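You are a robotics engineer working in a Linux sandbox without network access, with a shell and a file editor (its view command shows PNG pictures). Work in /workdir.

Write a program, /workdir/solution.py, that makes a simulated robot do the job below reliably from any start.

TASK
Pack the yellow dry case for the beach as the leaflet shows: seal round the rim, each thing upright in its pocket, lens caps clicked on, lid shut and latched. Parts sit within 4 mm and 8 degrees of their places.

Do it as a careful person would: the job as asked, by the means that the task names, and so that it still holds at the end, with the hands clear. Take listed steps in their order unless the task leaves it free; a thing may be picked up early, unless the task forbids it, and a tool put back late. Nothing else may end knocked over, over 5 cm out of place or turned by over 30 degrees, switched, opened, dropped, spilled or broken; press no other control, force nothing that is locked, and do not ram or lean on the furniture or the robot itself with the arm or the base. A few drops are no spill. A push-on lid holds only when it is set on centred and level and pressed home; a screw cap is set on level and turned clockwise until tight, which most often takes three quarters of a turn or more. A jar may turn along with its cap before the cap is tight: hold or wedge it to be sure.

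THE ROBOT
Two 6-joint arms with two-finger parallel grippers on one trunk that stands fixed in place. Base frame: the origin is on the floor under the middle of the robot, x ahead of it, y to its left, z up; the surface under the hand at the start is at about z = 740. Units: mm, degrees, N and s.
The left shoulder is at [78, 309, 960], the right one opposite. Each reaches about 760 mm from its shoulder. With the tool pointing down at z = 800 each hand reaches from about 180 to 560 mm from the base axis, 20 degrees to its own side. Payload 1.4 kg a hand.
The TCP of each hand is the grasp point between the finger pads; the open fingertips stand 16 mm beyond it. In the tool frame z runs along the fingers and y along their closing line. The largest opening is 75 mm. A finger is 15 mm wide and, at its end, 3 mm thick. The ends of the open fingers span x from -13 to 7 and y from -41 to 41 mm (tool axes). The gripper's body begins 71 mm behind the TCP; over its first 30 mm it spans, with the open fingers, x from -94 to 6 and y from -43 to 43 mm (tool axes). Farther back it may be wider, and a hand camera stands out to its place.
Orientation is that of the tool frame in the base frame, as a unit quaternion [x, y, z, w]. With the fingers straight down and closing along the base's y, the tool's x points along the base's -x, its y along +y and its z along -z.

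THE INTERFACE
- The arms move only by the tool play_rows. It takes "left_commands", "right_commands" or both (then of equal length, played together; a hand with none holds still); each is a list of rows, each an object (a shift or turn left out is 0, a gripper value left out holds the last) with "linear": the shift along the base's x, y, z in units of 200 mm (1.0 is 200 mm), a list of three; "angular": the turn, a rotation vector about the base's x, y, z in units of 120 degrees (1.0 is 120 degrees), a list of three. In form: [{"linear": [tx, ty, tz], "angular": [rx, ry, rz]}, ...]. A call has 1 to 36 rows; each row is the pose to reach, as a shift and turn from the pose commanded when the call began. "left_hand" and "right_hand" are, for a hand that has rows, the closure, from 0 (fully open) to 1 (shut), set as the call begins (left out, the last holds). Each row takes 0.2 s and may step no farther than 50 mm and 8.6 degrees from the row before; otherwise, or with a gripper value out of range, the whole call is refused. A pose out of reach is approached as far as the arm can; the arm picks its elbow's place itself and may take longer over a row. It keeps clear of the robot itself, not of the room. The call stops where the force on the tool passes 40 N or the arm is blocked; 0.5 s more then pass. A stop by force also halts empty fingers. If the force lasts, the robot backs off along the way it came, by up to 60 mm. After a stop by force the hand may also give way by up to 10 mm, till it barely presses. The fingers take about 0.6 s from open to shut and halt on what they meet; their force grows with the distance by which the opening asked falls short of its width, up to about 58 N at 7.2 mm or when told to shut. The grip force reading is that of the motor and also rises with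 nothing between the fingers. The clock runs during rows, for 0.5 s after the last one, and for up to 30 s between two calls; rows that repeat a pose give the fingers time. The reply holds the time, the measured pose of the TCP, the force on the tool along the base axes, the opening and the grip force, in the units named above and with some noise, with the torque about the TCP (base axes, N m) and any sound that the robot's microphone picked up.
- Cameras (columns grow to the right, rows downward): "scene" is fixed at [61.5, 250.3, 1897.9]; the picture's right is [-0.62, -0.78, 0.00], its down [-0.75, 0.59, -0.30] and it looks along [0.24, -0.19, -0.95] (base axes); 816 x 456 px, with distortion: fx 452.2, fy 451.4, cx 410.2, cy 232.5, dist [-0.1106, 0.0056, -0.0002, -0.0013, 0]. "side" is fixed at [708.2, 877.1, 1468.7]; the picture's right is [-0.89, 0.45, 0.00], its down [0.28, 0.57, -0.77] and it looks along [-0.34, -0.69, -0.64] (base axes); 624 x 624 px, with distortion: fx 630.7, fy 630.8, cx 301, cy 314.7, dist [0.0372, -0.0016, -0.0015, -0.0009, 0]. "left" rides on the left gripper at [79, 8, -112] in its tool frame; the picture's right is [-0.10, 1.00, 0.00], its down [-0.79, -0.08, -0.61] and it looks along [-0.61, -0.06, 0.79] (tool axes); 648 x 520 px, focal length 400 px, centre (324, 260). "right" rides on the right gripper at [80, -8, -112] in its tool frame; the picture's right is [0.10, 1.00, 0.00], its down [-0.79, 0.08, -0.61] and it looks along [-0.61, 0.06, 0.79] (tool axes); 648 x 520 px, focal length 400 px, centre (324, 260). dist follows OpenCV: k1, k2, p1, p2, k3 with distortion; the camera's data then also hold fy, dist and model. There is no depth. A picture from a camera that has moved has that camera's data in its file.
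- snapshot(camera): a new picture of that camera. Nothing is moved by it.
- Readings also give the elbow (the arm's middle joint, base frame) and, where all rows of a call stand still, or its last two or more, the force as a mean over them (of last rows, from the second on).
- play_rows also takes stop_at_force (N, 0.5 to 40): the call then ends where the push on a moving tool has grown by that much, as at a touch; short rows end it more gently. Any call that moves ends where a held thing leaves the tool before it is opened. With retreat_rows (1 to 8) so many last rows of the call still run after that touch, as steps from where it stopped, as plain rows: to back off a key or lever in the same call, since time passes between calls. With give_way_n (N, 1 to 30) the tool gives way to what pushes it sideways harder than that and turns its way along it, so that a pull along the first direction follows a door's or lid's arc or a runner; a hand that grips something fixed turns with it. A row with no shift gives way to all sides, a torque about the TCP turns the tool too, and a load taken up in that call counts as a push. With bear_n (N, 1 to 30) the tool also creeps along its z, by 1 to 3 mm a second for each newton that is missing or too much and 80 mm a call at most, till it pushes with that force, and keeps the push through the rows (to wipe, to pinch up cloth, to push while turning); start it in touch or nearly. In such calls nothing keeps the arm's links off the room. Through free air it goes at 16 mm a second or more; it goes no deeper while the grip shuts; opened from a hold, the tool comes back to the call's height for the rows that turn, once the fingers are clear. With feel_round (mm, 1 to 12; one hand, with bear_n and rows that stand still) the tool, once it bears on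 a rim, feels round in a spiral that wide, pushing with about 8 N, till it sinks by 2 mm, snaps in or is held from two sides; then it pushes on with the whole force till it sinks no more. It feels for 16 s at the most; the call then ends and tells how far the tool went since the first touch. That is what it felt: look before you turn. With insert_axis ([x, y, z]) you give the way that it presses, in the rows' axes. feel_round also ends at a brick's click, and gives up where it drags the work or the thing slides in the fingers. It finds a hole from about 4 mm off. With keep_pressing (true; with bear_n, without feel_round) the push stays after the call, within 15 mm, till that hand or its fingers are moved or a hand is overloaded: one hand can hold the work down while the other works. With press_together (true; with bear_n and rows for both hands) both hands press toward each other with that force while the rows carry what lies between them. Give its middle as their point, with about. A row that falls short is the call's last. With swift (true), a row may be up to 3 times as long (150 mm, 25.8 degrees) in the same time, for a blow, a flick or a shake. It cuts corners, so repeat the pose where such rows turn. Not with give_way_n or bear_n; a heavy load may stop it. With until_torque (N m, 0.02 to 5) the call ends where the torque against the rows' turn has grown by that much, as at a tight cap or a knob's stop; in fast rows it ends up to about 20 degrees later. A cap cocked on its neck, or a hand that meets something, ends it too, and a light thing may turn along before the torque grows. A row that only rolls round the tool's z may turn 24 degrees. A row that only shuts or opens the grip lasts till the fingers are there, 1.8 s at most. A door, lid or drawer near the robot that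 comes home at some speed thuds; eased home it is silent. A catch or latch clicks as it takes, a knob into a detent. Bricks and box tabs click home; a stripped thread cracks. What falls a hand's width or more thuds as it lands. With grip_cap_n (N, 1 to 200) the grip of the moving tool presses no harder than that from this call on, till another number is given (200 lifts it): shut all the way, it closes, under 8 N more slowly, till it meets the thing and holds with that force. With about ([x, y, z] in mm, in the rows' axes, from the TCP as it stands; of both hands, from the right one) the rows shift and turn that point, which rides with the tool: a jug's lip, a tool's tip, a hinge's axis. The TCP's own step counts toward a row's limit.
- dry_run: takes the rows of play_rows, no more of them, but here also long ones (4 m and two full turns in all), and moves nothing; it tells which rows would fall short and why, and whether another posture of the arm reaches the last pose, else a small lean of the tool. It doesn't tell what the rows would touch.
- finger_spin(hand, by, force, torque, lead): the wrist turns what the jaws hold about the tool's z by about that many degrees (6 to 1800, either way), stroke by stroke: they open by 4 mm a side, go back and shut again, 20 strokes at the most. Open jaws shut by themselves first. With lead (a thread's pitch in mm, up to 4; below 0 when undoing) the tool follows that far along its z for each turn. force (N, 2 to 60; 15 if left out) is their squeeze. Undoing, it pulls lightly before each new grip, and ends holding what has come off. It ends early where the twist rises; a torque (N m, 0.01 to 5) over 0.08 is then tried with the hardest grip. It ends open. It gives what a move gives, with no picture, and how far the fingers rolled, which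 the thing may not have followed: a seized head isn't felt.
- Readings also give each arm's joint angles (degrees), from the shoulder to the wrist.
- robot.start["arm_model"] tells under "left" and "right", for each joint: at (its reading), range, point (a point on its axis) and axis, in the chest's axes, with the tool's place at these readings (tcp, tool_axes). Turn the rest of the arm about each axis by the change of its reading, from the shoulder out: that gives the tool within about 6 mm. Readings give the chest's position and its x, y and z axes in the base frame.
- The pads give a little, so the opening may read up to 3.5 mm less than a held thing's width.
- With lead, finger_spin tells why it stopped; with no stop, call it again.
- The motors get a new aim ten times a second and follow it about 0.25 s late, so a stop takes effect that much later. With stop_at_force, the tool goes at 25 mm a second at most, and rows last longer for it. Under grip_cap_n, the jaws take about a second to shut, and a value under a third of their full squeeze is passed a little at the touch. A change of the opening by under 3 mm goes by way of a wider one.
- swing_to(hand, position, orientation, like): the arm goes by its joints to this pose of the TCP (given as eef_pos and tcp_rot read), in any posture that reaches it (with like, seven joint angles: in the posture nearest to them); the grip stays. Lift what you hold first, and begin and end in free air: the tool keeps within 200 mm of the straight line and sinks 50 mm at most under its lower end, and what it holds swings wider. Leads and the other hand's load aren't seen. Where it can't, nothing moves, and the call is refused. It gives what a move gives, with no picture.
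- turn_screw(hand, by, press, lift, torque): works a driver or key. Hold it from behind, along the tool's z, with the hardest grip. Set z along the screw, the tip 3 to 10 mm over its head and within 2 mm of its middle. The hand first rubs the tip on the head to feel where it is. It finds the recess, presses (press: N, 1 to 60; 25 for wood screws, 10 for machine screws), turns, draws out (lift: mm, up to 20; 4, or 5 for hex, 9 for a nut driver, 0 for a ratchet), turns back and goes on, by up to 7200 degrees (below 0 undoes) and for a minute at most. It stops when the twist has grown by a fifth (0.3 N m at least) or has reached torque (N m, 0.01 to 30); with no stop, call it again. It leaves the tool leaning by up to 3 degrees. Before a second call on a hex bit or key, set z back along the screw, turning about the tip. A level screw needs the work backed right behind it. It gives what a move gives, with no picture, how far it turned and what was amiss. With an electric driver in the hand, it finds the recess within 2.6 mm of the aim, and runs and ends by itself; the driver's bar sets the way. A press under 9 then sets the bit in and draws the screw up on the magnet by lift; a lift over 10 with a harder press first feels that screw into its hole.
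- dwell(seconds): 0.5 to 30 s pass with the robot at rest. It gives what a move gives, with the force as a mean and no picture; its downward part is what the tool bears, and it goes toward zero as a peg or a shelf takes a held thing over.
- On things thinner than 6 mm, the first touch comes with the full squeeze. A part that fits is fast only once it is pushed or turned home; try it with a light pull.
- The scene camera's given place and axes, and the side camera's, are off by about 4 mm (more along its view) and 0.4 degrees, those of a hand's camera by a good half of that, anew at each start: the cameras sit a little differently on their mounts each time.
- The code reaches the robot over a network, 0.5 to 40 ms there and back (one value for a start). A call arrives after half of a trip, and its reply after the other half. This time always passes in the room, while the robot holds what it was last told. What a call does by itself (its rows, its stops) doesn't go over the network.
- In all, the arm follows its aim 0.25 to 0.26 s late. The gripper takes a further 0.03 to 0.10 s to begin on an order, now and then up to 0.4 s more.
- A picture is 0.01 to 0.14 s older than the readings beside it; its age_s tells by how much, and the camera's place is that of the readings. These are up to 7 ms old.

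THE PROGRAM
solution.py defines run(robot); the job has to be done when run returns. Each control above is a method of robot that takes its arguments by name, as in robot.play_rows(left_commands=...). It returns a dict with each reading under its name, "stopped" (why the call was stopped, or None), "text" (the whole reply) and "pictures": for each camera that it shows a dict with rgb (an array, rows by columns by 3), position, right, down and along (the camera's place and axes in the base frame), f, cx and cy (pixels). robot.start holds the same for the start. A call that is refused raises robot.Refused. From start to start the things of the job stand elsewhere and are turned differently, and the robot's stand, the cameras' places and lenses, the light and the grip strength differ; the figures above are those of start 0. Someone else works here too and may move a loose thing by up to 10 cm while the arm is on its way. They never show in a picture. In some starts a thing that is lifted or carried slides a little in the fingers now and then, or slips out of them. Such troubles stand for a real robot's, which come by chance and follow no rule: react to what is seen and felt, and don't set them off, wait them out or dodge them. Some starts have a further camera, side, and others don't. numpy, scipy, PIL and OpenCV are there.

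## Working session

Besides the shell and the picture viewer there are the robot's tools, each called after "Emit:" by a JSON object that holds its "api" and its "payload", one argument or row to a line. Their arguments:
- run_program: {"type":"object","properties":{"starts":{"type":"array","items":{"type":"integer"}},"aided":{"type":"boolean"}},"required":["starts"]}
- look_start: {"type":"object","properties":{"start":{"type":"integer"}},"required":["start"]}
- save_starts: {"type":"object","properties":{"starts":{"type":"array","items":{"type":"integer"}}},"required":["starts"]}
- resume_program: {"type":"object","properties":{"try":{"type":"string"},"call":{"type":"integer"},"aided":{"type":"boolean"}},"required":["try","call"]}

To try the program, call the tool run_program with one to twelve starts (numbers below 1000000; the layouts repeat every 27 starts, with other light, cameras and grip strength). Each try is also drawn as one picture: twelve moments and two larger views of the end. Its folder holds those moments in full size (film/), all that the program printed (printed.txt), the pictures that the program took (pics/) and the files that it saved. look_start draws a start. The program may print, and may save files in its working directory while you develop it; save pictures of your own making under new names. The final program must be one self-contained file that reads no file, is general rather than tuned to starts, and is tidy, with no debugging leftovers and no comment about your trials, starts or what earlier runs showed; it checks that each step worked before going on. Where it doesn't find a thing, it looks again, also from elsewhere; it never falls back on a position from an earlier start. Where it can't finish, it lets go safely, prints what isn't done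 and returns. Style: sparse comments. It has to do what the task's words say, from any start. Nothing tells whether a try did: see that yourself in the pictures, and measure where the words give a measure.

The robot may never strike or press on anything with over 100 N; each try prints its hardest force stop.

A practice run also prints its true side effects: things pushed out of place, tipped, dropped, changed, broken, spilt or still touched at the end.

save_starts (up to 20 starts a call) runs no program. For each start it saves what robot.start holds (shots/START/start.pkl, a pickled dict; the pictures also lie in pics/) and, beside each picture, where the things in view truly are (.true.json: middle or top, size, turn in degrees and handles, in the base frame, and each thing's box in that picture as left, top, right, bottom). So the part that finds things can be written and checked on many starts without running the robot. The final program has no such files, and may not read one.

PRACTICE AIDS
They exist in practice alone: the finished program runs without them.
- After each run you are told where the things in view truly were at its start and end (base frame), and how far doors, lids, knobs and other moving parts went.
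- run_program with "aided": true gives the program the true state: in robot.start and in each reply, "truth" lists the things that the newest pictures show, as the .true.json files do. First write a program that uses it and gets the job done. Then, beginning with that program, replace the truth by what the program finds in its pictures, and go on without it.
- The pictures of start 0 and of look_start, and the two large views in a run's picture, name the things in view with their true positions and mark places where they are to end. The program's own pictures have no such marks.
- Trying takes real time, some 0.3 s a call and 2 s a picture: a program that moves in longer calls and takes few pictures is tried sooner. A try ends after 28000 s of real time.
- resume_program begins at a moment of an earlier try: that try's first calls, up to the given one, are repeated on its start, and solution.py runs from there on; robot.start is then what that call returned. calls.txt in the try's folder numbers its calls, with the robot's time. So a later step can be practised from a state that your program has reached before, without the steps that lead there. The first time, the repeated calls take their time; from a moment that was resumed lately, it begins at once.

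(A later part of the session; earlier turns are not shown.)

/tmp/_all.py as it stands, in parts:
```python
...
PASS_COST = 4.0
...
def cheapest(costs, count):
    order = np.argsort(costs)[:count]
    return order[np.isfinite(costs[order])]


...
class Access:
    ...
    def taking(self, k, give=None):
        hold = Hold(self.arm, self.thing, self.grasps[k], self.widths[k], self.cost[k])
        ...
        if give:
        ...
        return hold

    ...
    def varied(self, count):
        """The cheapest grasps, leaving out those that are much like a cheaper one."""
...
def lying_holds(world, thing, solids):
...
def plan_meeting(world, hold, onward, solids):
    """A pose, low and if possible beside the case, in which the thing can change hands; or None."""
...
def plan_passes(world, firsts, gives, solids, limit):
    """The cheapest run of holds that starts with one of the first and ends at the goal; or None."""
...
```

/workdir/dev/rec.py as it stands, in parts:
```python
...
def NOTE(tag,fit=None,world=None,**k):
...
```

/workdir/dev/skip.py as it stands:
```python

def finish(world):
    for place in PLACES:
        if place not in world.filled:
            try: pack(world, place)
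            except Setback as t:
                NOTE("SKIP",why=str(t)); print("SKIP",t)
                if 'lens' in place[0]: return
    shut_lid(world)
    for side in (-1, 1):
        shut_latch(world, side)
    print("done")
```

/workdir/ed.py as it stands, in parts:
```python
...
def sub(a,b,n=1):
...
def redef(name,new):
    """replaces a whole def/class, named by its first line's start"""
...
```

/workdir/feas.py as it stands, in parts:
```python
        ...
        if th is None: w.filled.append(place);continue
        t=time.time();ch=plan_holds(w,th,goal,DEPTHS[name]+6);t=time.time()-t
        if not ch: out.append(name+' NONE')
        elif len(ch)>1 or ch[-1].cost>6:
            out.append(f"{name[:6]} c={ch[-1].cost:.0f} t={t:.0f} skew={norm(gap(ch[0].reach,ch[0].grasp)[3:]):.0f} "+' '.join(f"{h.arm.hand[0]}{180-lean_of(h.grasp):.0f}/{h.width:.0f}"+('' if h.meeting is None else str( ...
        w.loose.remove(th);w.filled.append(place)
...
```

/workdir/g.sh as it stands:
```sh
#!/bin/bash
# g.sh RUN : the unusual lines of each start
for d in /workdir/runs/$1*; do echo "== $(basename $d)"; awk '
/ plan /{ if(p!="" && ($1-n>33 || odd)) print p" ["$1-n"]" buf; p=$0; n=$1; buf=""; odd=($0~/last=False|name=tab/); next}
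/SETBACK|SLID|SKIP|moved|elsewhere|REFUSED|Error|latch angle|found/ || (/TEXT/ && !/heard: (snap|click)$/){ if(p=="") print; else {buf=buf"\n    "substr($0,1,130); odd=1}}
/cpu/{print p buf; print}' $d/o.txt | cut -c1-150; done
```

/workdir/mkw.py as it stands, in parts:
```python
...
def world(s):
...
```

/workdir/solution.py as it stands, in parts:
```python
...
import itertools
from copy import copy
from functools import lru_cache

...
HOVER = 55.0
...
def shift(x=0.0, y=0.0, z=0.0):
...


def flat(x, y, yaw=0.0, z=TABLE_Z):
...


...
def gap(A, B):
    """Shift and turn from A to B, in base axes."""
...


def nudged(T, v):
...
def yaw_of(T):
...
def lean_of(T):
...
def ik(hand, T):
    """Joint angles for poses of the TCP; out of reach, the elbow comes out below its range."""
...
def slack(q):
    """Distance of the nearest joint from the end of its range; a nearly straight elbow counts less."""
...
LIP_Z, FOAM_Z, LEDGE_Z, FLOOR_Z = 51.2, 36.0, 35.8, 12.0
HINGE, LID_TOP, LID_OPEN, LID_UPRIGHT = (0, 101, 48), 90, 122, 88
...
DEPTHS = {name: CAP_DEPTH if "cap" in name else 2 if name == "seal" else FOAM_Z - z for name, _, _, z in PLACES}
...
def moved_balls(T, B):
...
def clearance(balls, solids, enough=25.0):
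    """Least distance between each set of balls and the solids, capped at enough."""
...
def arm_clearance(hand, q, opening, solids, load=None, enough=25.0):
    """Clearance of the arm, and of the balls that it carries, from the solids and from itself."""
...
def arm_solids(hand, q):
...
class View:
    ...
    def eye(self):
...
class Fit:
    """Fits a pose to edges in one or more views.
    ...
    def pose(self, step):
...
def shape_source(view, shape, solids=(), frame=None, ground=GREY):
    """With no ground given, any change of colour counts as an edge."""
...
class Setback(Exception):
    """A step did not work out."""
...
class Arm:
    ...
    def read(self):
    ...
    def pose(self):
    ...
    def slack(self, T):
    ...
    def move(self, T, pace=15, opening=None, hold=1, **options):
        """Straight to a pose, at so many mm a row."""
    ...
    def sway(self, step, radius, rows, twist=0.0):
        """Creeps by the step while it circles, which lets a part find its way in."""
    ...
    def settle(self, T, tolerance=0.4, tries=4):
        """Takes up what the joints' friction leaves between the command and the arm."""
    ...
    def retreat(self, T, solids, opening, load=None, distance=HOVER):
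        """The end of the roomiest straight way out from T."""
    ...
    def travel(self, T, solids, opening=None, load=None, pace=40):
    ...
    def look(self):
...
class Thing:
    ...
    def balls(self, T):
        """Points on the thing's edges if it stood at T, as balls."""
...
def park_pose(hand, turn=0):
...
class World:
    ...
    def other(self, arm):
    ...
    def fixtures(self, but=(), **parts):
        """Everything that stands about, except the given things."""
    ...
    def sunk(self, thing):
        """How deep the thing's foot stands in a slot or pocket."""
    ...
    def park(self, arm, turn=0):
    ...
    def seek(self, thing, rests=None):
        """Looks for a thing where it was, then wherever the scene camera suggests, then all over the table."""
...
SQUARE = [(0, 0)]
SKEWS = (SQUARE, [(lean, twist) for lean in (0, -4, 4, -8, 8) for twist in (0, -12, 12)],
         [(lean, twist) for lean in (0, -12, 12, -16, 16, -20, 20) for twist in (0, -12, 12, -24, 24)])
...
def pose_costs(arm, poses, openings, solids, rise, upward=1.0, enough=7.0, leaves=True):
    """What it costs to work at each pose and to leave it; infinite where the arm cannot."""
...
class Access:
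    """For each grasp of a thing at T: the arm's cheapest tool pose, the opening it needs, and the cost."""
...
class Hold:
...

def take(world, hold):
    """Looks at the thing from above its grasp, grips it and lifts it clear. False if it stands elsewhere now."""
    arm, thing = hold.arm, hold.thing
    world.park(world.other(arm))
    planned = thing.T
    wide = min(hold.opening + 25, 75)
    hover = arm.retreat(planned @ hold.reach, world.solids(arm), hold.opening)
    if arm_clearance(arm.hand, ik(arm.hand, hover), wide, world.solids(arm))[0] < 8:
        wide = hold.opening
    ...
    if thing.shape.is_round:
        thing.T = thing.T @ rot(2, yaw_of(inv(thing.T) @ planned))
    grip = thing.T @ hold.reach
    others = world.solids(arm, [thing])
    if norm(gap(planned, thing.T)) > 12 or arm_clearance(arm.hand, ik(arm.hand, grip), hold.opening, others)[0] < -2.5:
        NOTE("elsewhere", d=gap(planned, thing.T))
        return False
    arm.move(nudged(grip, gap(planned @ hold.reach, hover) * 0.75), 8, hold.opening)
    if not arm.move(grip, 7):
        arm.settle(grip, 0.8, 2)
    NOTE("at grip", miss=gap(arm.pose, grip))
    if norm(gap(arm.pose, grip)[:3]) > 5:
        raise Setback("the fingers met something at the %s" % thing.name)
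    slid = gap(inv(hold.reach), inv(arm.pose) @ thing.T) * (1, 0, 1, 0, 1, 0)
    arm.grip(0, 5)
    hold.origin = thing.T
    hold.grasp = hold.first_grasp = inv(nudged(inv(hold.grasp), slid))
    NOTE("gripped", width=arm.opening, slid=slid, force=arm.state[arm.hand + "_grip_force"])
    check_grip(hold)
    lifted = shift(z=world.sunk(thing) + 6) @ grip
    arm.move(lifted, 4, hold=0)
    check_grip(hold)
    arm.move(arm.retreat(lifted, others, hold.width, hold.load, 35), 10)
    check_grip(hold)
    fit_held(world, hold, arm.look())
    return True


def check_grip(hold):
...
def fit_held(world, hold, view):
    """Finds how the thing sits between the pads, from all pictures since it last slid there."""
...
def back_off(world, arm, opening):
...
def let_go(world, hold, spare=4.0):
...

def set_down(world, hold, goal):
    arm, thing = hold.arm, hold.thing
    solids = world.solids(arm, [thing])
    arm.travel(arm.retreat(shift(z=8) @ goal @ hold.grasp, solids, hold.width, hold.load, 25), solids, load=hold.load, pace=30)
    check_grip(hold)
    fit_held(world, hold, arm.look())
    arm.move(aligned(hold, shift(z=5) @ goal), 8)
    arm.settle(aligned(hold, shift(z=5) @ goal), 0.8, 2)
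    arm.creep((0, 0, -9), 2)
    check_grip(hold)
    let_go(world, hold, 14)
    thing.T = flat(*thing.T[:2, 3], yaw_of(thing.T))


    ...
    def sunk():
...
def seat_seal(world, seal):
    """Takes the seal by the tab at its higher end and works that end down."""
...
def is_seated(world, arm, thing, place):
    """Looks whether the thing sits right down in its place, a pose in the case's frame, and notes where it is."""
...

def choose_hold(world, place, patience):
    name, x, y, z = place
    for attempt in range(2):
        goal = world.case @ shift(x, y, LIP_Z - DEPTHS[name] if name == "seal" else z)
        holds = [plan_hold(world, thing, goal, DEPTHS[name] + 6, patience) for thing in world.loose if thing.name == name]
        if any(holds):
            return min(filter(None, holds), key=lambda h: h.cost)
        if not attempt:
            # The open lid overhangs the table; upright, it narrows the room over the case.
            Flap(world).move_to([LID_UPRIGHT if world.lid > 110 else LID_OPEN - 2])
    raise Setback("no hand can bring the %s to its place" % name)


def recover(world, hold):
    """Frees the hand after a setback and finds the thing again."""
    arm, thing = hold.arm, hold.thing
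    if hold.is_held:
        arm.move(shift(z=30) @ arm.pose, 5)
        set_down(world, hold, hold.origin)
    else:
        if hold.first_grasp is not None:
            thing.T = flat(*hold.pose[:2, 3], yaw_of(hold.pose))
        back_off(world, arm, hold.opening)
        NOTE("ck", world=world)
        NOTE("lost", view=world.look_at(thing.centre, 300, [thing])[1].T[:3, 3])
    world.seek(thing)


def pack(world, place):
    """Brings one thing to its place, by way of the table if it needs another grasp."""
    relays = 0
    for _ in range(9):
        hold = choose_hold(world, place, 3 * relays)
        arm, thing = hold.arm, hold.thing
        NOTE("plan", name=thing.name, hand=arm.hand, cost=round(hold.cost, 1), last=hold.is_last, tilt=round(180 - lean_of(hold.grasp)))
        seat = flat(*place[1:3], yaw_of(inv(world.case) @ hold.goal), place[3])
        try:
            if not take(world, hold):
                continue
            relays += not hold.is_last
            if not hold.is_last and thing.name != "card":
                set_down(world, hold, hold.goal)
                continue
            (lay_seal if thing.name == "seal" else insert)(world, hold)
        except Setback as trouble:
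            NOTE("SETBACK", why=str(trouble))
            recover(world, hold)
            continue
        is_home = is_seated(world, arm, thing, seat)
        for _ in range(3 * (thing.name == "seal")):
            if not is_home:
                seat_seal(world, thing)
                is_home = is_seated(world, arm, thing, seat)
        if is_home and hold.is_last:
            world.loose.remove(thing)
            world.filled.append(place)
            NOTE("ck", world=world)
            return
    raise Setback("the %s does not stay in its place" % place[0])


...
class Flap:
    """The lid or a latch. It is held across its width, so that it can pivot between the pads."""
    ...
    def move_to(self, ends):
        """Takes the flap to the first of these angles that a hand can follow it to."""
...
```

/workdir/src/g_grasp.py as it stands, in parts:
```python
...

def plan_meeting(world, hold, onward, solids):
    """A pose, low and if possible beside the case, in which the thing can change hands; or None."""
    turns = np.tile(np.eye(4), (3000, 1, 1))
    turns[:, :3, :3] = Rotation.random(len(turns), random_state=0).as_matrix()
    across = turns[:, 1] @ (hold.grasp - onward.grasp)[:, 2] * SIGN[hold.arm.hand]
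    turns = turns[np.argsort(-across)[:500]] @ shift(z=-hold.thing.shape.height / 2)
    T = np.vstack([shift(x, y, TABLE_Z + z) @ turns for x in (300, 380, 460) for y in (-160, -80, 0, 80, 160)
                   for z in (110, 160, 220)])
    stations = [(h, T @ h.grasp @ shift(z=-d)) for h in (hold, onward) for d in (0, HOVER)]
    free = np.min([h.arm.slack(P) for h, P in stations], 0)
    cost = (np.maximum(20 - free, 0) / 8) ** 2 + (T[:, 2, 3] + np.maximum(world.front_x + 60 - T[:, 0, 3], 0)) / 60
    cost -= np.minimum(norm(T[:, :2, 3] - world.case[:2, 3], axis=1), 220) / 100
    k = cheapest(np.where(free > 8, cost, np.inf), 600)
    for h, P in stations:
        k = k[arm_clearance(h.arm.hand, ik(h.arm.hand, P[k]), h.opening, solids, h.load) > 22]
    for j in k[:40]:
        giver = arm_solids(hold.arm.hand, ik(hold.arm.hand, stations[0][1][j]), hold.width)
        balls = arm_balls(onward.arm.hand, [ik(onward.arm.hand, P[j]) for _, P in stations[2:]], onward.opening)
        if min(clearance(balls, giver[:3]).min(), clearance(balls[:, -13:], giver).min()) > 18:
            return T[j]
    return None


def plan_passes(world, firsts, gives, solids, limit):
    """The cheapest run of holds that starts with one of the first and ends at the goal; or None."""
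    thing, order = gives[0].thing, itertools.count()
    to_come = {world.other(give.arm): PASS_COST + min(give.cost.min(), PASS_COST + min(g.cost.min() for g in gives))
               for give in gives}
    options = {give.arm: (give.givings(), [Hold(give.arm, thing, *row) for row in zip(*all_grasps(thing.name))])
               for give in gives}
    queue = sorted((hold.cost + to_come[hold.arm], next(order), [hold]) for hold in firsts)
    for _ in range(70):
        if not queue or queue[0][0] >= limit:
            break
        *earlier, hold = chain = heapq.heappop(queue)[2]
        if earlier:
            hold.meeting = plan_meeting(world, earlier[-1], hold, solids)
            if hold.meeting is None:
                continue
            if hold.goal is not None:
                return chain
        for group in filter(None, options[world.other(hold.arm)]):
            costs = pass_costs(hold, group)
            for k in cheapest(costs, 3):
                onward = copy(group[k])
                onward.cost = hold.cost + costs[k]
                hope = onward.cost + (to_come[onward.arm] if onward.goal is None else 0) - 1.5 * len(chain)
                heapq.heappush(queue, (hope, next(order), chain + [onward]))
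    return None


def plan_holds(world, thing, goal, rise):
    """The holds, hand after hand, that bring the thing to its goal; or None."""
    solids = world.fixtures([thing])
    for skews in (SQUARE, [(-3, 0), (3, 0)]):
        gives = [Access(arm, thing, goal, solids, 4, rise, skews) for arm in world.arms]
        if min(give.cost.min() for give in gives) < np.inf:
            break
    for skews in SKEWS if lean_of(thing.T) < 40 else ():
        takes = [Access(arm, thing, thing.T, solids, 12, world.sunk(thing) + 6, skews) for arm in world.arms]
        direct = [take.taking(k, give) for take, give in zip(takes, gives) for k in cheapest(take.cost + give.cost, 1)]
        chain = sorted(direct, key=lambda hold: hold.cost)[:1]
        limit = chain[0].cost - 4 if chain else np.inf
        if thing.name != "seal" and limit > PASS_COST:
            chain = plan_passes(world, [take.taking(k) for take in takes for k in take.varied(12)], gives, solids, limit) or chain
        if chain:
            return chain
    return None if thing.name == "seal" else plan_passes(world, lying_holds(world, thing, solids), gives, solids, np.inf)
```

View /workdir/start0/pics/000_side.png

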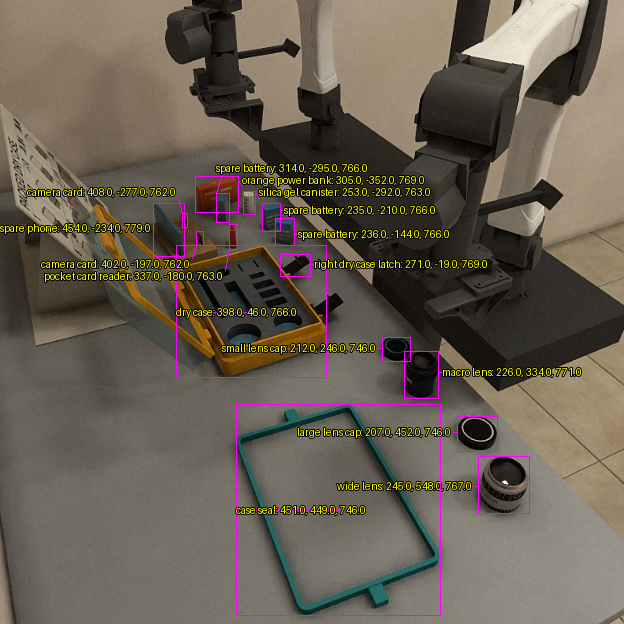

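```bash
cd /workdir && ls && ls runs && cat mont.py && diff <(cat src_v1/g_grasp.py) <(cat src/g_grasp.py) | grep '^<' | head -150
```

```text
armerr.py
cal.py
case.pkl
casedim.py
dev
dims.py
ed.py
feas.py
fitcase.py
fs.py
g.sh
hf.py
je.py
lay.py
lib.py
lsd.py
m.py
mk.py
mkw.py
mont.py
pics
pm.py
res.py
runs
shots
solution.py
src
src_v1
start0
t.py
t2.py
003_start0
004_start0
005_start0
006_start0
007_start0
008_start0
008_start3
009_start13
009_start14
010_start0
011_start0
011_start14
012_start14
013_start14
014_start14
015_start0
015_start1
015_start2
016_start1
016_start3
016_start4
016_start5
017_start1
018_start1
import cv2,numpy as np
def mont(ims,cols,out='pics/m.png',scale=1,labels=None):
    ims=[np.ascontiguousarray(i) for i in ims]
    if scale!=1: ims=[cv2.resize(i,None,fx=scale,fy=scale,interpolation=cv2.INTER_AREA if scale<1 else cv2.INTER_CUBIC) for i in ims]
    h=max(i.shape[0] for i in ims); w=max(i.shape[1] for i in ims)
    M=np.zeros((h*((len(ims)+cols-1)//cols),w*cols,3),np.uint8)
    for k,i in enumerate(ims):
        y,x=k//cols*h,k%cols*w; M[y:y+i.shape[0],x:x+i.shape[1]]=i
        cv2.putText(M,str(labels[k] if labels is not None else k),(x+4,y+18),0,.6,(0,255,0),2)
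    cv2.imwrite(out,M[:,:,::-1])
def gam(i,g=.6): return (255*(i/255.)**g).astype(np.uint8)
<             rows += [(rot(2, face) @ dipped(along - 11 * np.sin(tilt * RAD), side * wall, 4.5, 0, tilt), 6, 0,
<                       (tilt / 32) ** 2 + ((along + 30) / 45) ** 2) for along in stations]
<     return tuple(np.array(column) for column in zip(*rows))
< def grasps_of(name, lean=0):
<             if abs(along) < length / 2 - 5 and Thing(name, None).balls(inv(rot(2, face) @ G))[:, 2].min() > -46:
<     return tuple(np.array(column) for column in zip(*rows))
<     cost = (np.maximum(14 - free, 0) / 9) ** 2 + ((enough - room) / 5.5) ** 2
< class Access:
<     """For each grasp of a thing at T: the arm's cheapest tool pose, the opening it needs, and the cost."""
< 
<     def __init__(self, arm, name, T, solids, spare, rise, skews=SQUARE, only=None):
<         count = len(grasps_of(name)[0])
<         only = np.arange(count) if only is None else only
<         self.arm, self.cost = arm, np.full(count, np.inf)
<         self.poses, self.openings = np.zeros((count, 4, 4)), np.zeros(count)
<         turn = SHAPES[name].turn
<         for (lean, twist), upward in itertools.product(skews, (1.0,) if skews is SQUARE else (1.0, 0.0)):
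<             if (twist and turn != 180) or not len(only):
<                 continue
<             G, width, length, cost = (column[only] for column in grasps_of(name, lean))
<             poses = T @ rot(2, np.arange(0, 360, turn or 15) + twist)[:, None] @ G
<             opening = width + spare + length * np.sin(abs(twist) * RAD)
<             costs = pose_costs(arm, poses.reshape(-1, 4, 4), np.tile(opening, len(poses)), solids, rise, upward)
<             costs = costs.reshape(len(poses), -1) + cost / 2 + 0.6 * abs(lean) + 0.15 * abs(twist)
<             k = np.flatnonzero(costs.min(0) < self.cost[only])
<             self.cost[only[k]], self.openings[only[k]] = costs.min(0)[k], opening[k]
<             self.poses[only[k]] = poses[costs.argmin(0)[k], k]
< 
<     def best(self, count):
<         order = np.argsort(self.cost)[:count]
<         return order[np.isfinite(self.cost[order])]
<     """One way to take a thing and set it down: the tool in its frame, before and after closing, and where it ends."""
<     def __init__(self, arm, thing, reach, opening, grasp, width, goal, cost, is_last=True):
<         self.arm, self.thing, self.reach, self.opening = arm, thing, reach, min(opening, 75)
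<         self.grasp, self.width, self.goal, self.cost, self.is_last = grasp, width, goal, cost, is_last
<         self.origin, self.first_grasp, self.views = thing.T, None, []
< 
<     @classmethod
<     def between(cls, thing, take, give, is_last=True):
<         k = (take.cost + give.cost).argmin()
<         G, width = (column[k] for column in grasps_of(thing.name)[:2])
<         return cls(take.arm, thing, inv(thing.T) @ take.poses[k], take.openings[k], G, width,
<                    give.poses[k] @ inv(G), take.cost[k] + give.cost[k], is_last)
< def free_spots(world, thing, count):
<     """Roomy places on the table between the two arms."""
<     x, y = np.mgrid[max(world.front_x, 235):520:15, -330:400:15].reshape(2, -1)
<     balls = np.stack([np.c_[x, y, TABLE_Z + z + 0 * x, 0 * x] for z in (8, 45, 100)], 1)
<     room = clearance(balls, world.fixtures([thing])[1:], 150.0) - norm(thing.shape.size[:2]) / 2
<     spots = []
<     for k in np.argsort(np.hypot(x - 300, y) / 70 - np.minimum(room, 45) / 12):
<         if room[k] > 3 and len(spots) < count and all(np.hypot(x[k] - a, y[k] - b) > 55 for a, b in spots):
<             spots.append((x[k], y[k]))
<     return spots
< 
< def plan_relay(world, thing, goal, takes, gives):
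<     """Ways to stand the thing on the table, or a card in its slot, so that a better grasp can follow."""
<     name, holds = thing.name, []
<     solids = world.fixtures([thing])
<     if name == "card":
<         stops, rise = [goal, goal @ rot(2, 180)], 20
<     else:
<         stops, rise = [flat(*spot, yaw) for spot in free_spots(world, thing, 6) for yaw in range(0, thing.shape.turn or 1, 30)], 8
<     for T in stops:
<         def there(end):
<             return Access(end.arm, name, T, solids, 14, rise, only=end.best(25))
< 
<         onward = min((there(give).cost + give.cost).min() for give in gives)
<         for take in takes if np.isfinite(onward) else ():
<             holds.append(Hold.between(thing, take, there(take), False))
<             holds[-1].cost += onward + 3
< def plan_hold(world, thing, goal, rise, relay_cost=0.0):
<     """The best next hold that brings the thing toward its goal, or None."""
<     solids = world.fixtures([thing])
<     gives = [Access(arm, thing.name, goal, solids, 4, rise) for arm in world.arms]
<     if not any(len(give.best(1)) for give in gives):
<         gives = [Access(arm, thing.name, goal, solids, 4, rise, [(-3, 0), (3, 0)]) for arm in world.arms]
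<     for skews in SKEWS:
<         takes = [Access(arm, thing.name, thing.T, solids, 12, world.sunk(thing) + 6, skews) for arm in world.arms]
<         holds = [Hold.between(thing, take, give) for take, give in zip(takes, gives)]
<         if min(hold.cost for hold in holds) > 6 + relay_cost and any(len(take.best(1)) for take in takes):
<             holds += plan_relay(world, thing, goal, takes, gives)
<         hold = min(holds, key=lambda h: h.cost + relay_cost * (not h.is_last))
<         if np.isfinite(hold.cost):
<             return hold
```

```bash
cd /workdir && cat > /tmp/e.py <<'EOF'
from ed import *
redef('def plan_holds', '''
def plan_gives(world, thing, place):
    name, x, y, z = place
    goal = world.case @ shift(x, y, LIP_Z - DEPTHS[name] if name == "seal" else z)
    for skews in (SQUARE, [(-3, 0), (3, 0)]):
        gives = [Access(arm, thing, goal, world.fixtures([thing]), 4, DEPTHS[name] + 6, skews) for arm in world.arms]
        if min(give.cost.min() for give in gives) < np.inf:
            break
    return gives


def plan_holds(world, thing, place):
    """The holds, hand after hand, that bring the thing to its place; or None."""
    solids, gives = world.fixtures([thing]), plan_gives(world, thing, place)
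    for skews in SKEWS if lean_of(thing.T) < 40 else ():
        takes = [Access(arm, thing, thing.T, solids, 12, world.sunk(thing) + 6, skews) for arm in world.arms]
        direct = [take.taking(k, give) for take, give in zip(takes, gives) for k in cheapest(take.cost + give.cost, 1)]
        chain = sorted(direct, key=lambda hold: hold.cost)[:1]
        limit = chain[0].cost - 4 if chain else np.inf
        if thing.name != "seal" and limit > PASS_COST:
            chain = plan_passes(world, [take.taking(k) for take in takes for k in take.varied(12)], gives, limit) or chain
        if chain:
            return chain
    return None if thing.name == "seal" else plan_passes(world, lying_holds(world, thing, solids), gives)


def plan_rests(world, hold):
    """Poses in which the held thing can be left, the best first: as it stood, or on a roomy patch of the table."""
    arm, thing = hold.arm, hold.thing
    solids = world.solids(arm, [thing])
    T = np.array([flat(x, y, yaw) @ rest for x in range(240, 600, 50) for y in range(-400, 700, 50)
                  for yaw in range(0, 360, 30) for rest in thing.shape.rests if (rest @ hold.grasp)[2, 2] < -0.3])
    room = clearance(moved_balls(T, thing.balls(np.eye(4))), solids[1:], 60.0)
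    cost = np.where(room > 10, norm(T[:, :3, 3] - thing.T[:3, 3], axis=1) / 150 - room / 15 - 2 * T[:, 2, 2], np.inf)
    T, cost = np.vstack([[thing.T], T]), np.r_[-10 if lean_of(thing.T) < 15 else np.inf, cost]
    k = cheapest(np.where(arm.slack(T @ hold.grasp) > 2.5, cost, np.inf), 400)
    cost = cost[k] + pose_costs(arm, shift(z=2) @ T[k] @ hold.grasp, hold.width + 8, solids, 8)
    return T[k[cheapest(cost, 4)]]
''')
sub('def plan_passes(world, firsts, gives, solids, limit):','def plan_passes(world, firsts, gives, limit=np.inf):')
sub('plan_meeting(world, earlier[-1], hold, solids)','plan_meeting(world, earlier[-1], hold)')
sub('''def plan_meeting(world, hold, onward, solids):
    """A pose, low and if possible beside the case, in which the thing can change hands; or None."""
''','''def plan_meeting(world, hold, onward):
    """A pose, low and if possible beside the case, in which the thing can change hands; or None."""
    solids = world.fixtures([hold.thing])
''')
sub('''    slid = gap(inv(hold.reach), inv(arm.pose) @ thing.T) * (1, 0, 1, 0, 1, 0)
    arm.grip(0, 5)
    hold.origin = thing.T
    hold.grasp = hold.first_grasp = inv(nudged(inv(hold.grasp), slid))
    NOTE("gripped", width=arm.opening, slid=slid, force=arm.state[arm.hand + "_grip_force"])
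    check_grip(hold)
    lifted''','''    close_on(hold, thing.T)
    thing.failed_grips.pop()
    lifted''')
sub('''    if not arm.move(grip, 7):
        arm.settle(grip, 0.8, 2)
    NOTE("at grip", miss=gap(arm.pose, grip))
    if norm(gap(arm.pose, grip)[:3]) > 5:
        raise Setback("the fingers met something at the %s" % thing.name)
''','''    thing.failed_grips.append(grip)
''')
sub('''def take(world, hold):''','''def close_on(hold, T):
    """Brings the open fingers round the thing, which is at T, and grips it."""
    arm, grip = hold.arm, T @ hold.reach
    if not arm.move(grip, 7):
        arm.settle(grip, 0.8, 2)
    NOTE("at grip", miss=gap(arm.pose, grip))
    if norm(gap(arm.pose, grip)[:3]) > 5:
        raise Setback("the fingers met something at the %s" % hold.thing.name)
    slid = gap(inv(hold.reach), inv(arm.pose) @ T) * (1, 0, 1, 0, 1, 0)
    arm.grip(0, 5)
    hold.grasp = hold.first_grasp = inv(nudged(inv(hold.grasp), slid))
    NOTE("gripped", width=arm.opening, slid=slid, force=arm.state[arm.hand + "_grip_force"])
    check_grip(hold)


def take(world, hold):''')
redef('def set_down','''
def pass_on(world, hold, onward):
    """Holds the thing out; the other hand looks at it and takes it over."""
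    giver, taker, thing = hold.arm, onward.arm, hold.thing
    world.park(taker)
    giver.travel(onward.meeting @ hold.grasp, world.solids(giver, [thing]), load=hold.load, pace=30)
    check_grip(hold)
    fit_held(world, hold, giver.look())
    held = Thing(thing.name, hold.pose)
    solids = world.fixtures([thing]) + arm_solids(giver.hand, ik(giver.hand, giver.pose), hold.width)
    taker.travel(held.T @ onward.grasp @ shift(z=-HOVER), solids + held.solids(), onward.opening, pace=30)
    check_grip(hold)
    source = shape_source(taker.look(), thing.shape, solids[1:], ground=None)
    fit = Fit([source], held.T, (3, 3, 3, 0.7, 0.7, 0.7), shift(*held.centre))
    NOTE("meet", name=thing.name, d=fit.step @ fit.basis, fit=fit)
    seen = fit.T if fit.quality > 0.5 else held.T
    taker.move(seen @ onward.grasp @ shift(z=-0.75 * HOVER), 8)
    close_on(onward, seen)
    hold.first_grasp = None
    giver.grip(hold.width + 8, 5)
    giver.move(giver.pose @ shift(z=-HOVER), 7)
    check_grip(onward)
    solids = world.fixtures([thing]) + arm_solids(taker.hand, ik(taker.hand, taker.pose), onward.width)
    giver.travel(park_pose(giver.hand), solids + held.solids())
    check_grip(onward)
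    fit_held(world, onward, taker.look())


def set_down(world, hold):
    """Leaves the thing in a safe place or, with no way there, as low as it can be brought."""
    arm, thing = hold.arm, hold.thing
    solids = world.solids(arm, [thing])
    for rest in plan_rests(world, hold):
        rise = world.sunk(Thing(thing.name, rest)) + 5
        above = shift(z=rise) @ rest @ hold.grasp
        with suppress(Setback):
            arm.travel(arm.retreat(above, solids, hold.width, hold.load, 25), solids, load=hold.load, pace=30)
            arm.move(above, 8)
            arm.settle(above, 0.5, 2)
            arm.sway((0, 0, -rise - 4), 0.6, 14)
            break
    else:
        poses = np.array([shift(z=-d) @ arm.pose for d in range(0, 500, 3)])
        room = arm_clearance(arm.hand, ik(arm.hand, poses), hold.width, solids, hold.load)
        arm.move(poses[np.argmax((room < 2) | (arm.slack(poses) < 2))], 6)
    if hold.is_held:
        let_go(world, hold, 10)
''')
sub('from copy import copy\n','from contextlib import suppress\nfrom copy import copy\n')
redef('def choose_hold','''
def choose_holds(world, place):
    for attempt in range(2):
        chains = [plan_holds(world, thing, place) for thing in world.loose if thing.name == place[0]]
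        if any(chains):
            return min(filter(None, chains), key=lambda chain: chain[-1].cost)
        if not attempt:
            # The open lid overhangs the table; upright, it narrows the room over the case.
            Flap(world).move_to([LID_UPRIGHT if world.lid > 110 else LID_OPEN - 2])
    raise Setback("no hand can bring the %s to its place" % place[0])
''')
redef('def recover','''
def recover(world, holds):
    """Frees the hands after a setback and finds the thing again."""
    thing = holds[0].thing
    for hold in sorted(holds[-2:], key=lambda h: h.is_held):
        if hold.is_held:
            world.park(world.other(hold.arm))
            hold.arm.move(shift(z=30) @ hold.arm.pose, 5)
            set_down(world, hold)
        if hold.first_grasp is not None:
            thing.T = flat(*hold.pose[:2, 3], yaw_of(hold.pose))
        back_off(world, hold.arm, hold.opening)
    NOTE("ck", world=world)
    world.seek(thing)
''')
redef('def pack(','''
def pack(world, place):
    """Brings one thing to its place, from hand to hand if it needs another grasp."""
    for _ in range(9):
        first, *onwards = choose_holds(world, place)
        thing, holds = first.thing, [first]
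        NOTE("plan", name=thing.name, hand=first.arm.hand, cost=round(([first] + onwards)[-1].cost, 1), passes=len(onwards), tilt=round(180 - lean_of(first.grasp)))
        try:
            if not take(world, first):
                continue
            for onward in onwards:
                holds.append(onward)
                pass_on(world, *holds[-2:])
            seat = flat(*place[1:3], yaw_of(inv(world.case) @ holds[-1].goal), place[3])
            (lay_seal if thing.name == "seal" else insert)(world, holds[-1])
        except Setback as trouble:
            NOTE("SETBACK", why=str(trouble))
            recover(world, holds)
            continue
        is_home = is_seated(world, holds[-1].arm, thing, seat)
        for _ in range(3 * (thing.name == "seal")):
            if not is_home:
                seat_seal(world, thing)
                is_home = is_seated(world, first.arm, thing, seat)
        if is_home:
            world.loose.remove(thing)
            world.filled.append(place)
            NOTE("ck", world=world)
            return
    raise Setback("the %s does not stay in its place" % place[0])
''')
EOF
python3 - < /tmp/e.py
python3 - <<'EOF'
s=open('feas.py').read()
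s=s.replace("ch=plan_holds(w,th,goal,DEPTHS[name]+6);","ch=plan_holds(w,th,place);").replace("        if not ch: out","        if not ch:\n            w.lid=LID_UPRIGHT if w.lid>110 else LID_OPEN-2;out.append(f'LID{w.lid}');ch=plan_holds(w,th,place)\n        if not ch: out")
open('feas.py','w').write(s)
EOF
sed -i 's/last=False|name=tab/passes=[1-9]|name=tab/' g.sh
python3 - 10 20 26 < feas.py; cat src/*.py dev/rec.py dev/skip.py > solution.py
```

```text
10 LID88 | phone NONE
20 LID88 | batter c=8 t=3 skew=13 r30/36
26 LID88 | power  c=7 t=0 skew=180 r65/21 | LID120 | phone c=15 t=0 skew=20 r25/9 | card c=6 t=0 skew=4 r40/2 | card c=6 t=0 skew=8 r15/2
```

```bash
cd /workdir && grep -c "def pass_on" src/h_pack.py solution.py && python3 -c "
import ast;ast.parse(open('solution.py').read());print('ok')"
```

```text
src/h_pack.py:1
solution.py:1
ok
```

Emit:
{"api": "run_program", "payload": {
  "starts": [3,9,21],
  "aided": true
}}

```text
start 3: the program ran to its end; ended at 2273 s after 897 calls; force stops 1, the hardest at 40 N; side effects: none; picture: runs/019_start3/film.png
truly, at the start (base frame, mm): dry case middle [557.0, 212.0, 766.0], turned -44.0 degrees; wide lens middle [330.0, 779.0, 767.0], turned -23.0 degrees; macro lens middle [348.0, 440.0, 771.0], turned -178.0 degrees; spare phone middle [553.0, -142.0, 779.0], turned -109.0 degrees; camera card middle [519.0, -88.0, 762.0], turned -109.0 degrees; camera card middle [493.0, -163.0, 762.0], turned -109.0 degrees; orange power bank middle [395.0, -224.0, 769.0], turned 3.0 degrees; spare battery middle [407.0, -47.0, 766.0], turned 21.0 degrees; spare battery middle [342.0, -284.0, 766.0], turned -133.0 degrees; spare battery middle [547.0, -13.0, 766.0], turned 110.0 degrees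; pocket card reader middle [283.0, 270.0, 763.0], turned -45.0 degrees; silica gel canister middle [404.0, -133.0, 763.0], turned -100.0 degrees; case seal middle [588.0, 638.0, 746.0], turned -52.0 degrees; large lens cap middle [342.0, 540.0, 746.0], turned -13.0 degrees; small lens cap middle [328.0, 357.0, 746.0], turned -47.0 degrees; left dry case latch middle [421.0, 169.0, 769.0], turned to 65.0 degrees (shut 0.0, open 65.0)
truly, at the end (base frame, mm): dry case middle [557.0, 212.0, 766.0], turned -44.0 degrees; wide lens middle [523.0, 300.0, 779.0], turned -95.0 degrees; macro lens middle [469.0, 241.0, 783.0], turned 139.0 degrees; spare phone middle [624.0, 227.0, 785.0], turned -44.0 degrees; camera card middle [613.0, 128.0, 779.0], turned -44.0 degrees; camera card middle [535.0, -127.0, 783.0], turned -101.0 degrees; orange power bank middle [577.0, 209.0, 781.0], turned -44.0 degrees; spare battery middle [507.0, 200.0, 778.0], turned 136.0 degrees; spare battery middle [342.0, -284.0, 766.0], turned -133.0 degrees; spare battery middle [547.0, -12.0, 766.0], turned 109.0 degrees; pocket card reader middle [572.0, 138.0, 775.0], turned 136.0 degrees; silica gel canister middle [636.0, 153.0, 775.0], turned -112.0 degrees; case seal middle [558.0, 213.0, 782.0], turned -44.0 degrees; large lens cap middle [523.0, 300.0, 806.0], turned -40.0 degrees; small lens cap middle [469.0, 241.0, 814.0], turned -120.0 degrees; left dry case latch middle [436.0, 184.0, 787.0], turned to 0.0 degrees (shut 0.0, open 65.0)
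truly, parts that move: left dry case latch turns from 0 (shut) to 65 (open) degrees: 65 at the start, 0 to 65 on the way, 0 at the end; dry case lid turns from 0 (shut) to 122 (open) degrees: 122 at the start, -0 to 122 on the way, -0 at the end; right dry case latch turns from 0 (shut) to 65 (open) degrees: 65 at the start, -0 to 65 on the way, 0 at the end
SKIP the battery does not stay in its place
SKIP the battery does not stay in its place
SKIP the card does not stay in its place
done

start 9: the program ran to its end; ended at 2024 s after 1012 calls; force stops 0; side effects: none; picture: runs/019_start9/film.png
truly, at the start (base frame, mm): dry case middle [542.0, 171.0, 766.0], turned -82.0 degrees; wide lens middle [403.0, 689.0, 767.0], turned -151.0 degrees; macro lens middle [436.0, 391.0, 771.0], turned 102.0 degrees; spare phone middle [627.0, -77.0, 779.0], turned -63.0 degrees; camera card middle [564.0, -64.0, 762.0], turned -63.0 degrees; camera card middle [600.0, -135.0, 762.0], turned -63.0 degrees; orange power bank middle [438.0, -319.0, 769.0], turned 124.0 degrees; spare battery middle [375.0, 24.0, 766.0], turned 110.0 degrees; spare battery middle [383.0, -210.0, 766.0], turned 22.0 degrees; spare battery middle [516.0, -227.0, 766.0], turned 168.0 degrees; pocket card reader middle [375.0, -145.0, 763.0], turned 124.0 degrees; silica gel canister middle [424.0, -35.0, 763.0], turned -55.0 degrees; case seal middle [694.0, 556.0, 746.0], turned -73.0 degrees; large lens cap middle [478.0, 489.0, 746.0], turned -127.0 degrees; small lens cap middle [391.0, 529.0, 746.0], turned 160.0 degrees; left dry case latch middle [409.0, 220.0, 769.0], turned to 65.0 degrees (shut 0.0, open 65.0)
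truly, at the end (base frame, mm): dry case middle [543.0, 172.0, 766.0], turned -81.0 degrees; wide lens middle [570.0, 261.0, 779.0], turned 157.0 degrees; macro lens middle [491.0, 249.0, 783.0], turned 20.0 degrees; spare phone middle [604.0, 142.0, 785.0], turned -81.0 degrees; camera card middle [535.0, 72.0, 779.0], turned -81.0 degrees; camera card middle [522.0, -194.0, 741.0], turned 120.0 degrees; orange power bank middle [557.0, 159.0, 781.0], turned -81.0 degrees; spare battery middle [496.0, 191.0, 778.0], turned 99.0 degrees; spare battery middle [501.0, 163.0, 778.0], turned 99.0 degrees; spare battery middle [505.0, 135.0, 778.0], turned 99.0 degrees; pocket card reader middle [509.0, 104.0, 775.0], turned 98.0 degrees; silica gel canister middle [570.0, 77.0, 775.0], turned -77.0 degrees; case seal middle [543.0, 171.0, 782.0], turned -82.0 degrees; large lens cap middle [570.0, 261.0, 806.0], turned -133.0 degrees; small lens cap middle [491.0, 249.0, 814.0], turned 123.0 degrees; left dry case latch middle [430.0, 223.0, 787.0], turned to 0.0 degrees (shut 0.0, open 65.0)
truly, parts that move: left dry case latch turns from 0 (shut) to 65 (open) degrees: 65 at the start, -0 to 65 on the way, 0 at the end; right dry case latch turns from 0 (shut) to 65 (open) degrees: 65 at the start, -0 to 65 on the way, 0 at the end; dry case lid turns from 0 (shut) to 122 (open) degrees: 122 at the start, -0 to 122 on the way, -0 at the end
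SKIP the card is not to be found
done

start 21: the program ran to its end; ended at 960 s after 499 calls; force stops 0; side effects: none; picture: runs/019_start21/film.png
truly, at the start (base frame, mm): dry case middle [493.0, 3.0, 766.0], turned -94.0 degrees; wide lens middle [411.0, 486.0, 767.0], turned 101.0 degrees; macro lens middle [329.0, 122.0, 771.0], turned -63.0 degrees; spare phone middle [604.0, -322.0, 779.0], turned -71.0 degrees; camera card middle [544.0, -300.0, 762.0], turned -71.0 degrees; camera card middle [569.0, -376.0, 762.0], turned -71.0 degrees; orange power bank middle [411.0, -282.0, 769.0], turned -12.0 degrees; spare battery middle [442.0, -490.0, 766.0], turned -86.0 degrees; spare battery middle [546.0, -181.0, 766.0], turned -25.0 degrees; spare battery middle [394.0, -377.0, 766.0], turned 55.0 degrees; pocket card reader middle [399.0, -193.0, 763.0], turned 65.0 degrees; silica gel canister middle [327.0, -158.0, 763.0], turned -130.0 degrees; case seal middle [708.0, 346.0, 746.0], turned -105.0 degrees; large lens cap middle [334.0, 227.0, 746.0], turned -53.0 degrees; small lens cap middle [486.0, 244.0, 746.0], turned 116.0 degrees; left dry case latch middle [372.0, 79.0, 769.0], turned to 65.0 degrees (shut 0.0, open 65.0)
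truly, at the end (base frame, mm): dry case middle [493.0, 4.0, 766.0], turned -94.0 degrees; wide lens middle [539.0, 85.0, 779.0], turned 64.0 degrees; macro lens middle [458.0, 90.0, 783.0], turned -84.0 degrees; spare phone middle [546.0, -38.0, 785.0], turned -94.0 degrees; camera card middle [463.0, -93.0, 779.0], turned -93.0 degrees; camera card middle [431.0, -91.0, 779.0], turned -94.0 degrees; orange power bank middle [504.0, -13.0, 781.0], turned 86.0 degrees; spare battery middle [450.0, 6.0, 778.0], turned 86.0 degrees; spare battery middle [448.0, -25.0, 778.0], turned 86.0 degrees; spare battery middle [452.0, 35.0, 778.0], turned 86.0 degrees; pocket card reader middle [445.0, -55.0, 775.0], turned 87.0 degrees; silica gel canister middle [497.0, -95.0, 775.0], turned 150.0 degrees; case seal middle [493.0, 3.0, 782.0], turned -94.0 degrees; large lens cap middle [539.0, 85.0, 806.0], turned -134.0 degrees; small lens cap middle [458.0, 90.0, 814.0], turned -56.0 degrees; right dry case latch middle [384.0, -57.0, 787.0], turned to 0.0 degrees (shut 0.0, open 65.0)
truly, parts that move: left dry case latch turns from 0 (shut) to 65 (open) degrees: 65 at the start, -0 to 65 on the way, 0 at the end; right dry case latch turns from 0 (shut) to 65 (open) degrees: 65 at the start, -0 to 65 on the way, 0 at the end; dry case lid turns from 0 (shut) to 122 (open) degrees: 122 at the start, -0 to 122 on the way, -0 at the end
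done
```

```bash
cd /workdir && ./g.sh 019 | head -120; grep -h " meet " runs/019*/o.txt
```

```text
== 019_start21
140 plan name=large cap hand=left cost=1.3 passes=0 tilt=25 [34]
224 plan name=phone hand=right cost=10.8 passes=2 tilt=30 [50]
447 plan name=lid hand=right end=0 yaw=90 tilts=[80. 40.] [17]
    458 TEXT stopped in row 8 (right hand): the held thing left the tool; the commanded pose is now the measured one
    459 TEXT heard: thud
481 plan name=latch hand=left end=0 yaw=90 tilts=[17.5 35. ]
499 cpu 72
== 019_start3
167 plan name=power bank hand=right cost=13.0 passes=3 tilt=0 [65]
232 plan name=phone hand=right cost=9.2 passes=1 tilt=50 [49]
350 plan name=battery hand=left cost=1.7 passes=0 tilt=35 [6]
    356 SKIP why=the battery does not stay in its place
404 plan name=battery hand=left cost=1.7 passes=0 tilt=35 [6]
    410 SKIP why=the battery does not stay in its place
460 plan name=card hand=left cost=8.3 passes=0 tilt=35 [11]
    464 TEXT stopped in row 9 (left hand): the force on the tool passed its limit at 40 N (the readings are from after the stop); the 
    465 SETBACK why=the fingers met something at the card
495 plan name=card hand=left cost=12.6 passes=0 tilt=35 [42]
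537 plan name=card hand=left cost=19.2 passes=2 tilt=45 [43]
580 plan name=card hand=left cost=19.2 passes=2 tilt=45 [43]
623 plan name=card hand=left cost=13.5 passes=2 tilt=30 [43]
666 plan name=card hand=left cost=19.2 passes=2 tilt=45 [43]
709 plan name=card hand=left cost=19.2 passes=2 tilt=45 [43]
752 plan name=card hand=left cost=13.5 passes=2 tilt=30 [6]
758 plan name=card hand=left cost=7.2 passes=0 tilt=25 [43]
801 plan name=card hand=left cost=13.5 passes=2 tilt=30 [45]
    844 SKIP why=the card does not stay in its place
846 plan name=lid hand=left end=0 yaw=90 tilts=[67.5 40. ] [19]
    860 TEXT heard: thud
880 plan name=latch hand=left end=0 yaw=-90 tilts=[-10. -17.5]
897 cpu 420
== 019_start9
121 plan name=large cap hand=left cost=1.2 passes=0 tilt=20 [60]
205 plan name=power bank hand=right cost=13.3 passes=3 tilt=0 [65]
270 plan name=phone hand=left cost=19.8 passes=2 tilt=55 [5]
275 plan name=phone hand=left cost=20.2 passes=2 tilt=55 [50]
373 plan name=battery hand=right cost=3.8 passes=0 tilt=50 [94]
493 plan name=card reader hand=left cost=1.7 passes=0 tilt=25 [34]
527 plan name=card hand=left cost=6.9 passes=0 tilt=40 [36]
563 plan name=card hand=right cost=18.8 passes=2 tilt=35 [187]
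    600 SLID name=card q=0.67/40
    688 SETBACK why=the card does not go in
750 plan name=card hand=left cost=9.6 passes=2 tilt=20 [48]
798 plan name=card hand=left cost=9.6 passes=2 tilt=20 [163]
    878 SETBACK why=the card is not to be found
    959 SKIP why=the card is not to be found
961 plan name=lid hand=left end=0 yaw=90 tilts=[77.5 40. ] [18]
    974 TEXT heard: thud
995 plan name=latch hand=left end=0 yaw=90 tilts=[17.5 35. ]
1012 cpu 119
238 meet name=phone d=[1.9 -0.4 -2.2 -0.1 -0.6 -0. ] q=0.83/82
250 meet name=phone d=[-1.8 8.4 -1. -0.2 0.7 1.1] q=0.89/197
182 meet name=power bank d=[-2.6 -2.3 7.1 -1.1 0.8 0.3] q=0.93/92
195 meet name=power bank d=[0.1 -0. -4.1 0.5 0.1 -0. ] q=0.90/117
208 meet name=power bank d=[-2.1 -2. 2.9 -0.1 0.1 -0.4] q=0.95/124
247 meet name=phone d=[-1.3 -4. -3. -0.2 0.7 -0.4] q=0.82/95
219 meet name=power bank d=[-1.8 0.5 11.9 -0.7 -0.3 -0.1] q=0.77/91
232 meet name=power bank d=[1.5 3.3 -8.2 0.3 -0.6 -0.2] q=0.92/105
245 meet name=power bank d=[-5.8 -3.7 2.3 -0.3 -0.3 0.1] q=0.87/120
290 meet name=phone d=[1.8 3.4 -3.8 0.1 -0.1 -0.2] q=0.74/157
303 meet name=phone d=[-0.3 0.3 3.1 -0.2 0. 0. ] q=0.87/91
578 meet name=card d=[-1.1 2.4 4. -0.1 -0. 0. ] q=0.91/29
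591 meet name=card d=[-3.2 -1.6 -2.7 0.2 -0.5 -0.2] q=0.95/25
```

```bash
cd /workdir && awk '$1>=306 && $1<=322 || $1>=460 && $1<=476 || $1>=535 && $1<=582' runs/019_start3/o.txt | cut -c1-170 | head -90
```

```text
308 spot name=battery radius=125 merit=1.62 q=0.74/54
308 spot name=canister radius=0 merit=1.73 q=0.91/48
308 plan name=battery hand=left cost=1.7 passes=0 tilt=35
311 spot name=battery radius=0 merit=1.18 q=0.40/156
314 spot name=battery radius=125 merit=1.63 q=0.75/54
314 spot name=canister radius=0 merit=1.69 q=0.88/48
314 plan name=battery hand=left cost=1.7 passes=0 tilt=35
317 spot name=battery radius=0 merit=1.16 q=0.39/157
320 spot name=battery radius=125 merit=1.62 q=0.75/54
320 spot name=canister radius=0 merit=1.68 q=0.87/48
320 plan name=battery hand=left cost=1.7 passes=0 tilt=35
460 case d=[1.5 -0.6 1.3 -0. -0. -0.1] q=0.80/280
460 inspect name=card reader qs=[93.1 98.9 96.5] high=0.3 q=0.93/29
460 ck 
460 plan name=card hand=left cost=8.3 passes=0 tilt=35
462 spot name=card radius=0 merit=1.72 q=0.92/38
462 spot name=stand radius=0 merit=1.1 q=0.50/192
462 spot name=stand radius=115 merit=1.16 q=0.45/251
464 TEXT stopped in row 9 (left hand): the force on the tool passed its limit at 40 N (the readings are from after the stop); the commanded pose is now the measured one
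465 at grip miss=[20.5 -18. 21.4 -1.8 -4.5 -0.6]
465 SETBACK why=the fingers met something at the card
468 ck 
471 spot name=card radius=125 merit=1.8 q=0.90/19
471 spot name=stand radius=0 merit=1.29 q=0.49/254
471 spot name=battery radius=0 merit=1.61 q=0.73/73
471 plan name=card hand=left cost=12.1 passes=0 tilt=35
474 spot name=card radius=0 merit=1.74 q=0.91/41
537 spot name=stand radius=130 merit=1.47 q=0.85/90
537 plan name=card hand=left cost=19.2 passes=2 tilt=45
539 spot name=card radius=0 merit=0.77 q=0.08/23
541 spot name=stand radius=125 merit=0
543 spot name=stand radius=125 merit=0.5 q=0.07/212
549 spot name=stand radius=90 merit=0.79 q=0.24/203
551 spot name=stand radius=90 merit=0
553 spot name=stand radius=90 merit=0
555 spot name=stand radius=90 merit=0
557 spot name=stand radius=130 merit=0.56 q=0.04/233
560 spot name=stand radius=130 merit=0.7 q=0.22/204
563 spot name=stand radius=130 merit=0
567 spot name=stand radius=90 merit=0.63 q=0.15/258
569 spot name=stand radius=90 merit=0.7 q=0.16/218
571 spot name=stand radius=90 merit=0.95 q=0.37/68
573 spot name=stand radius=130 merit=0.69 q=0.26/251
575 spot name=stand radius=130 merit=0.82 q=0.32/137
577 spot name=stand radius=130 merit=0.79 q=0.27/238
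580 spot name=stand radius=130 merit=1.41 q=0.81/90
580 plan name=card hand=left cost=19.2 passes=2 tilt=45
582 spot name=card radius=0 merit=0.76 q=0.07/23
```

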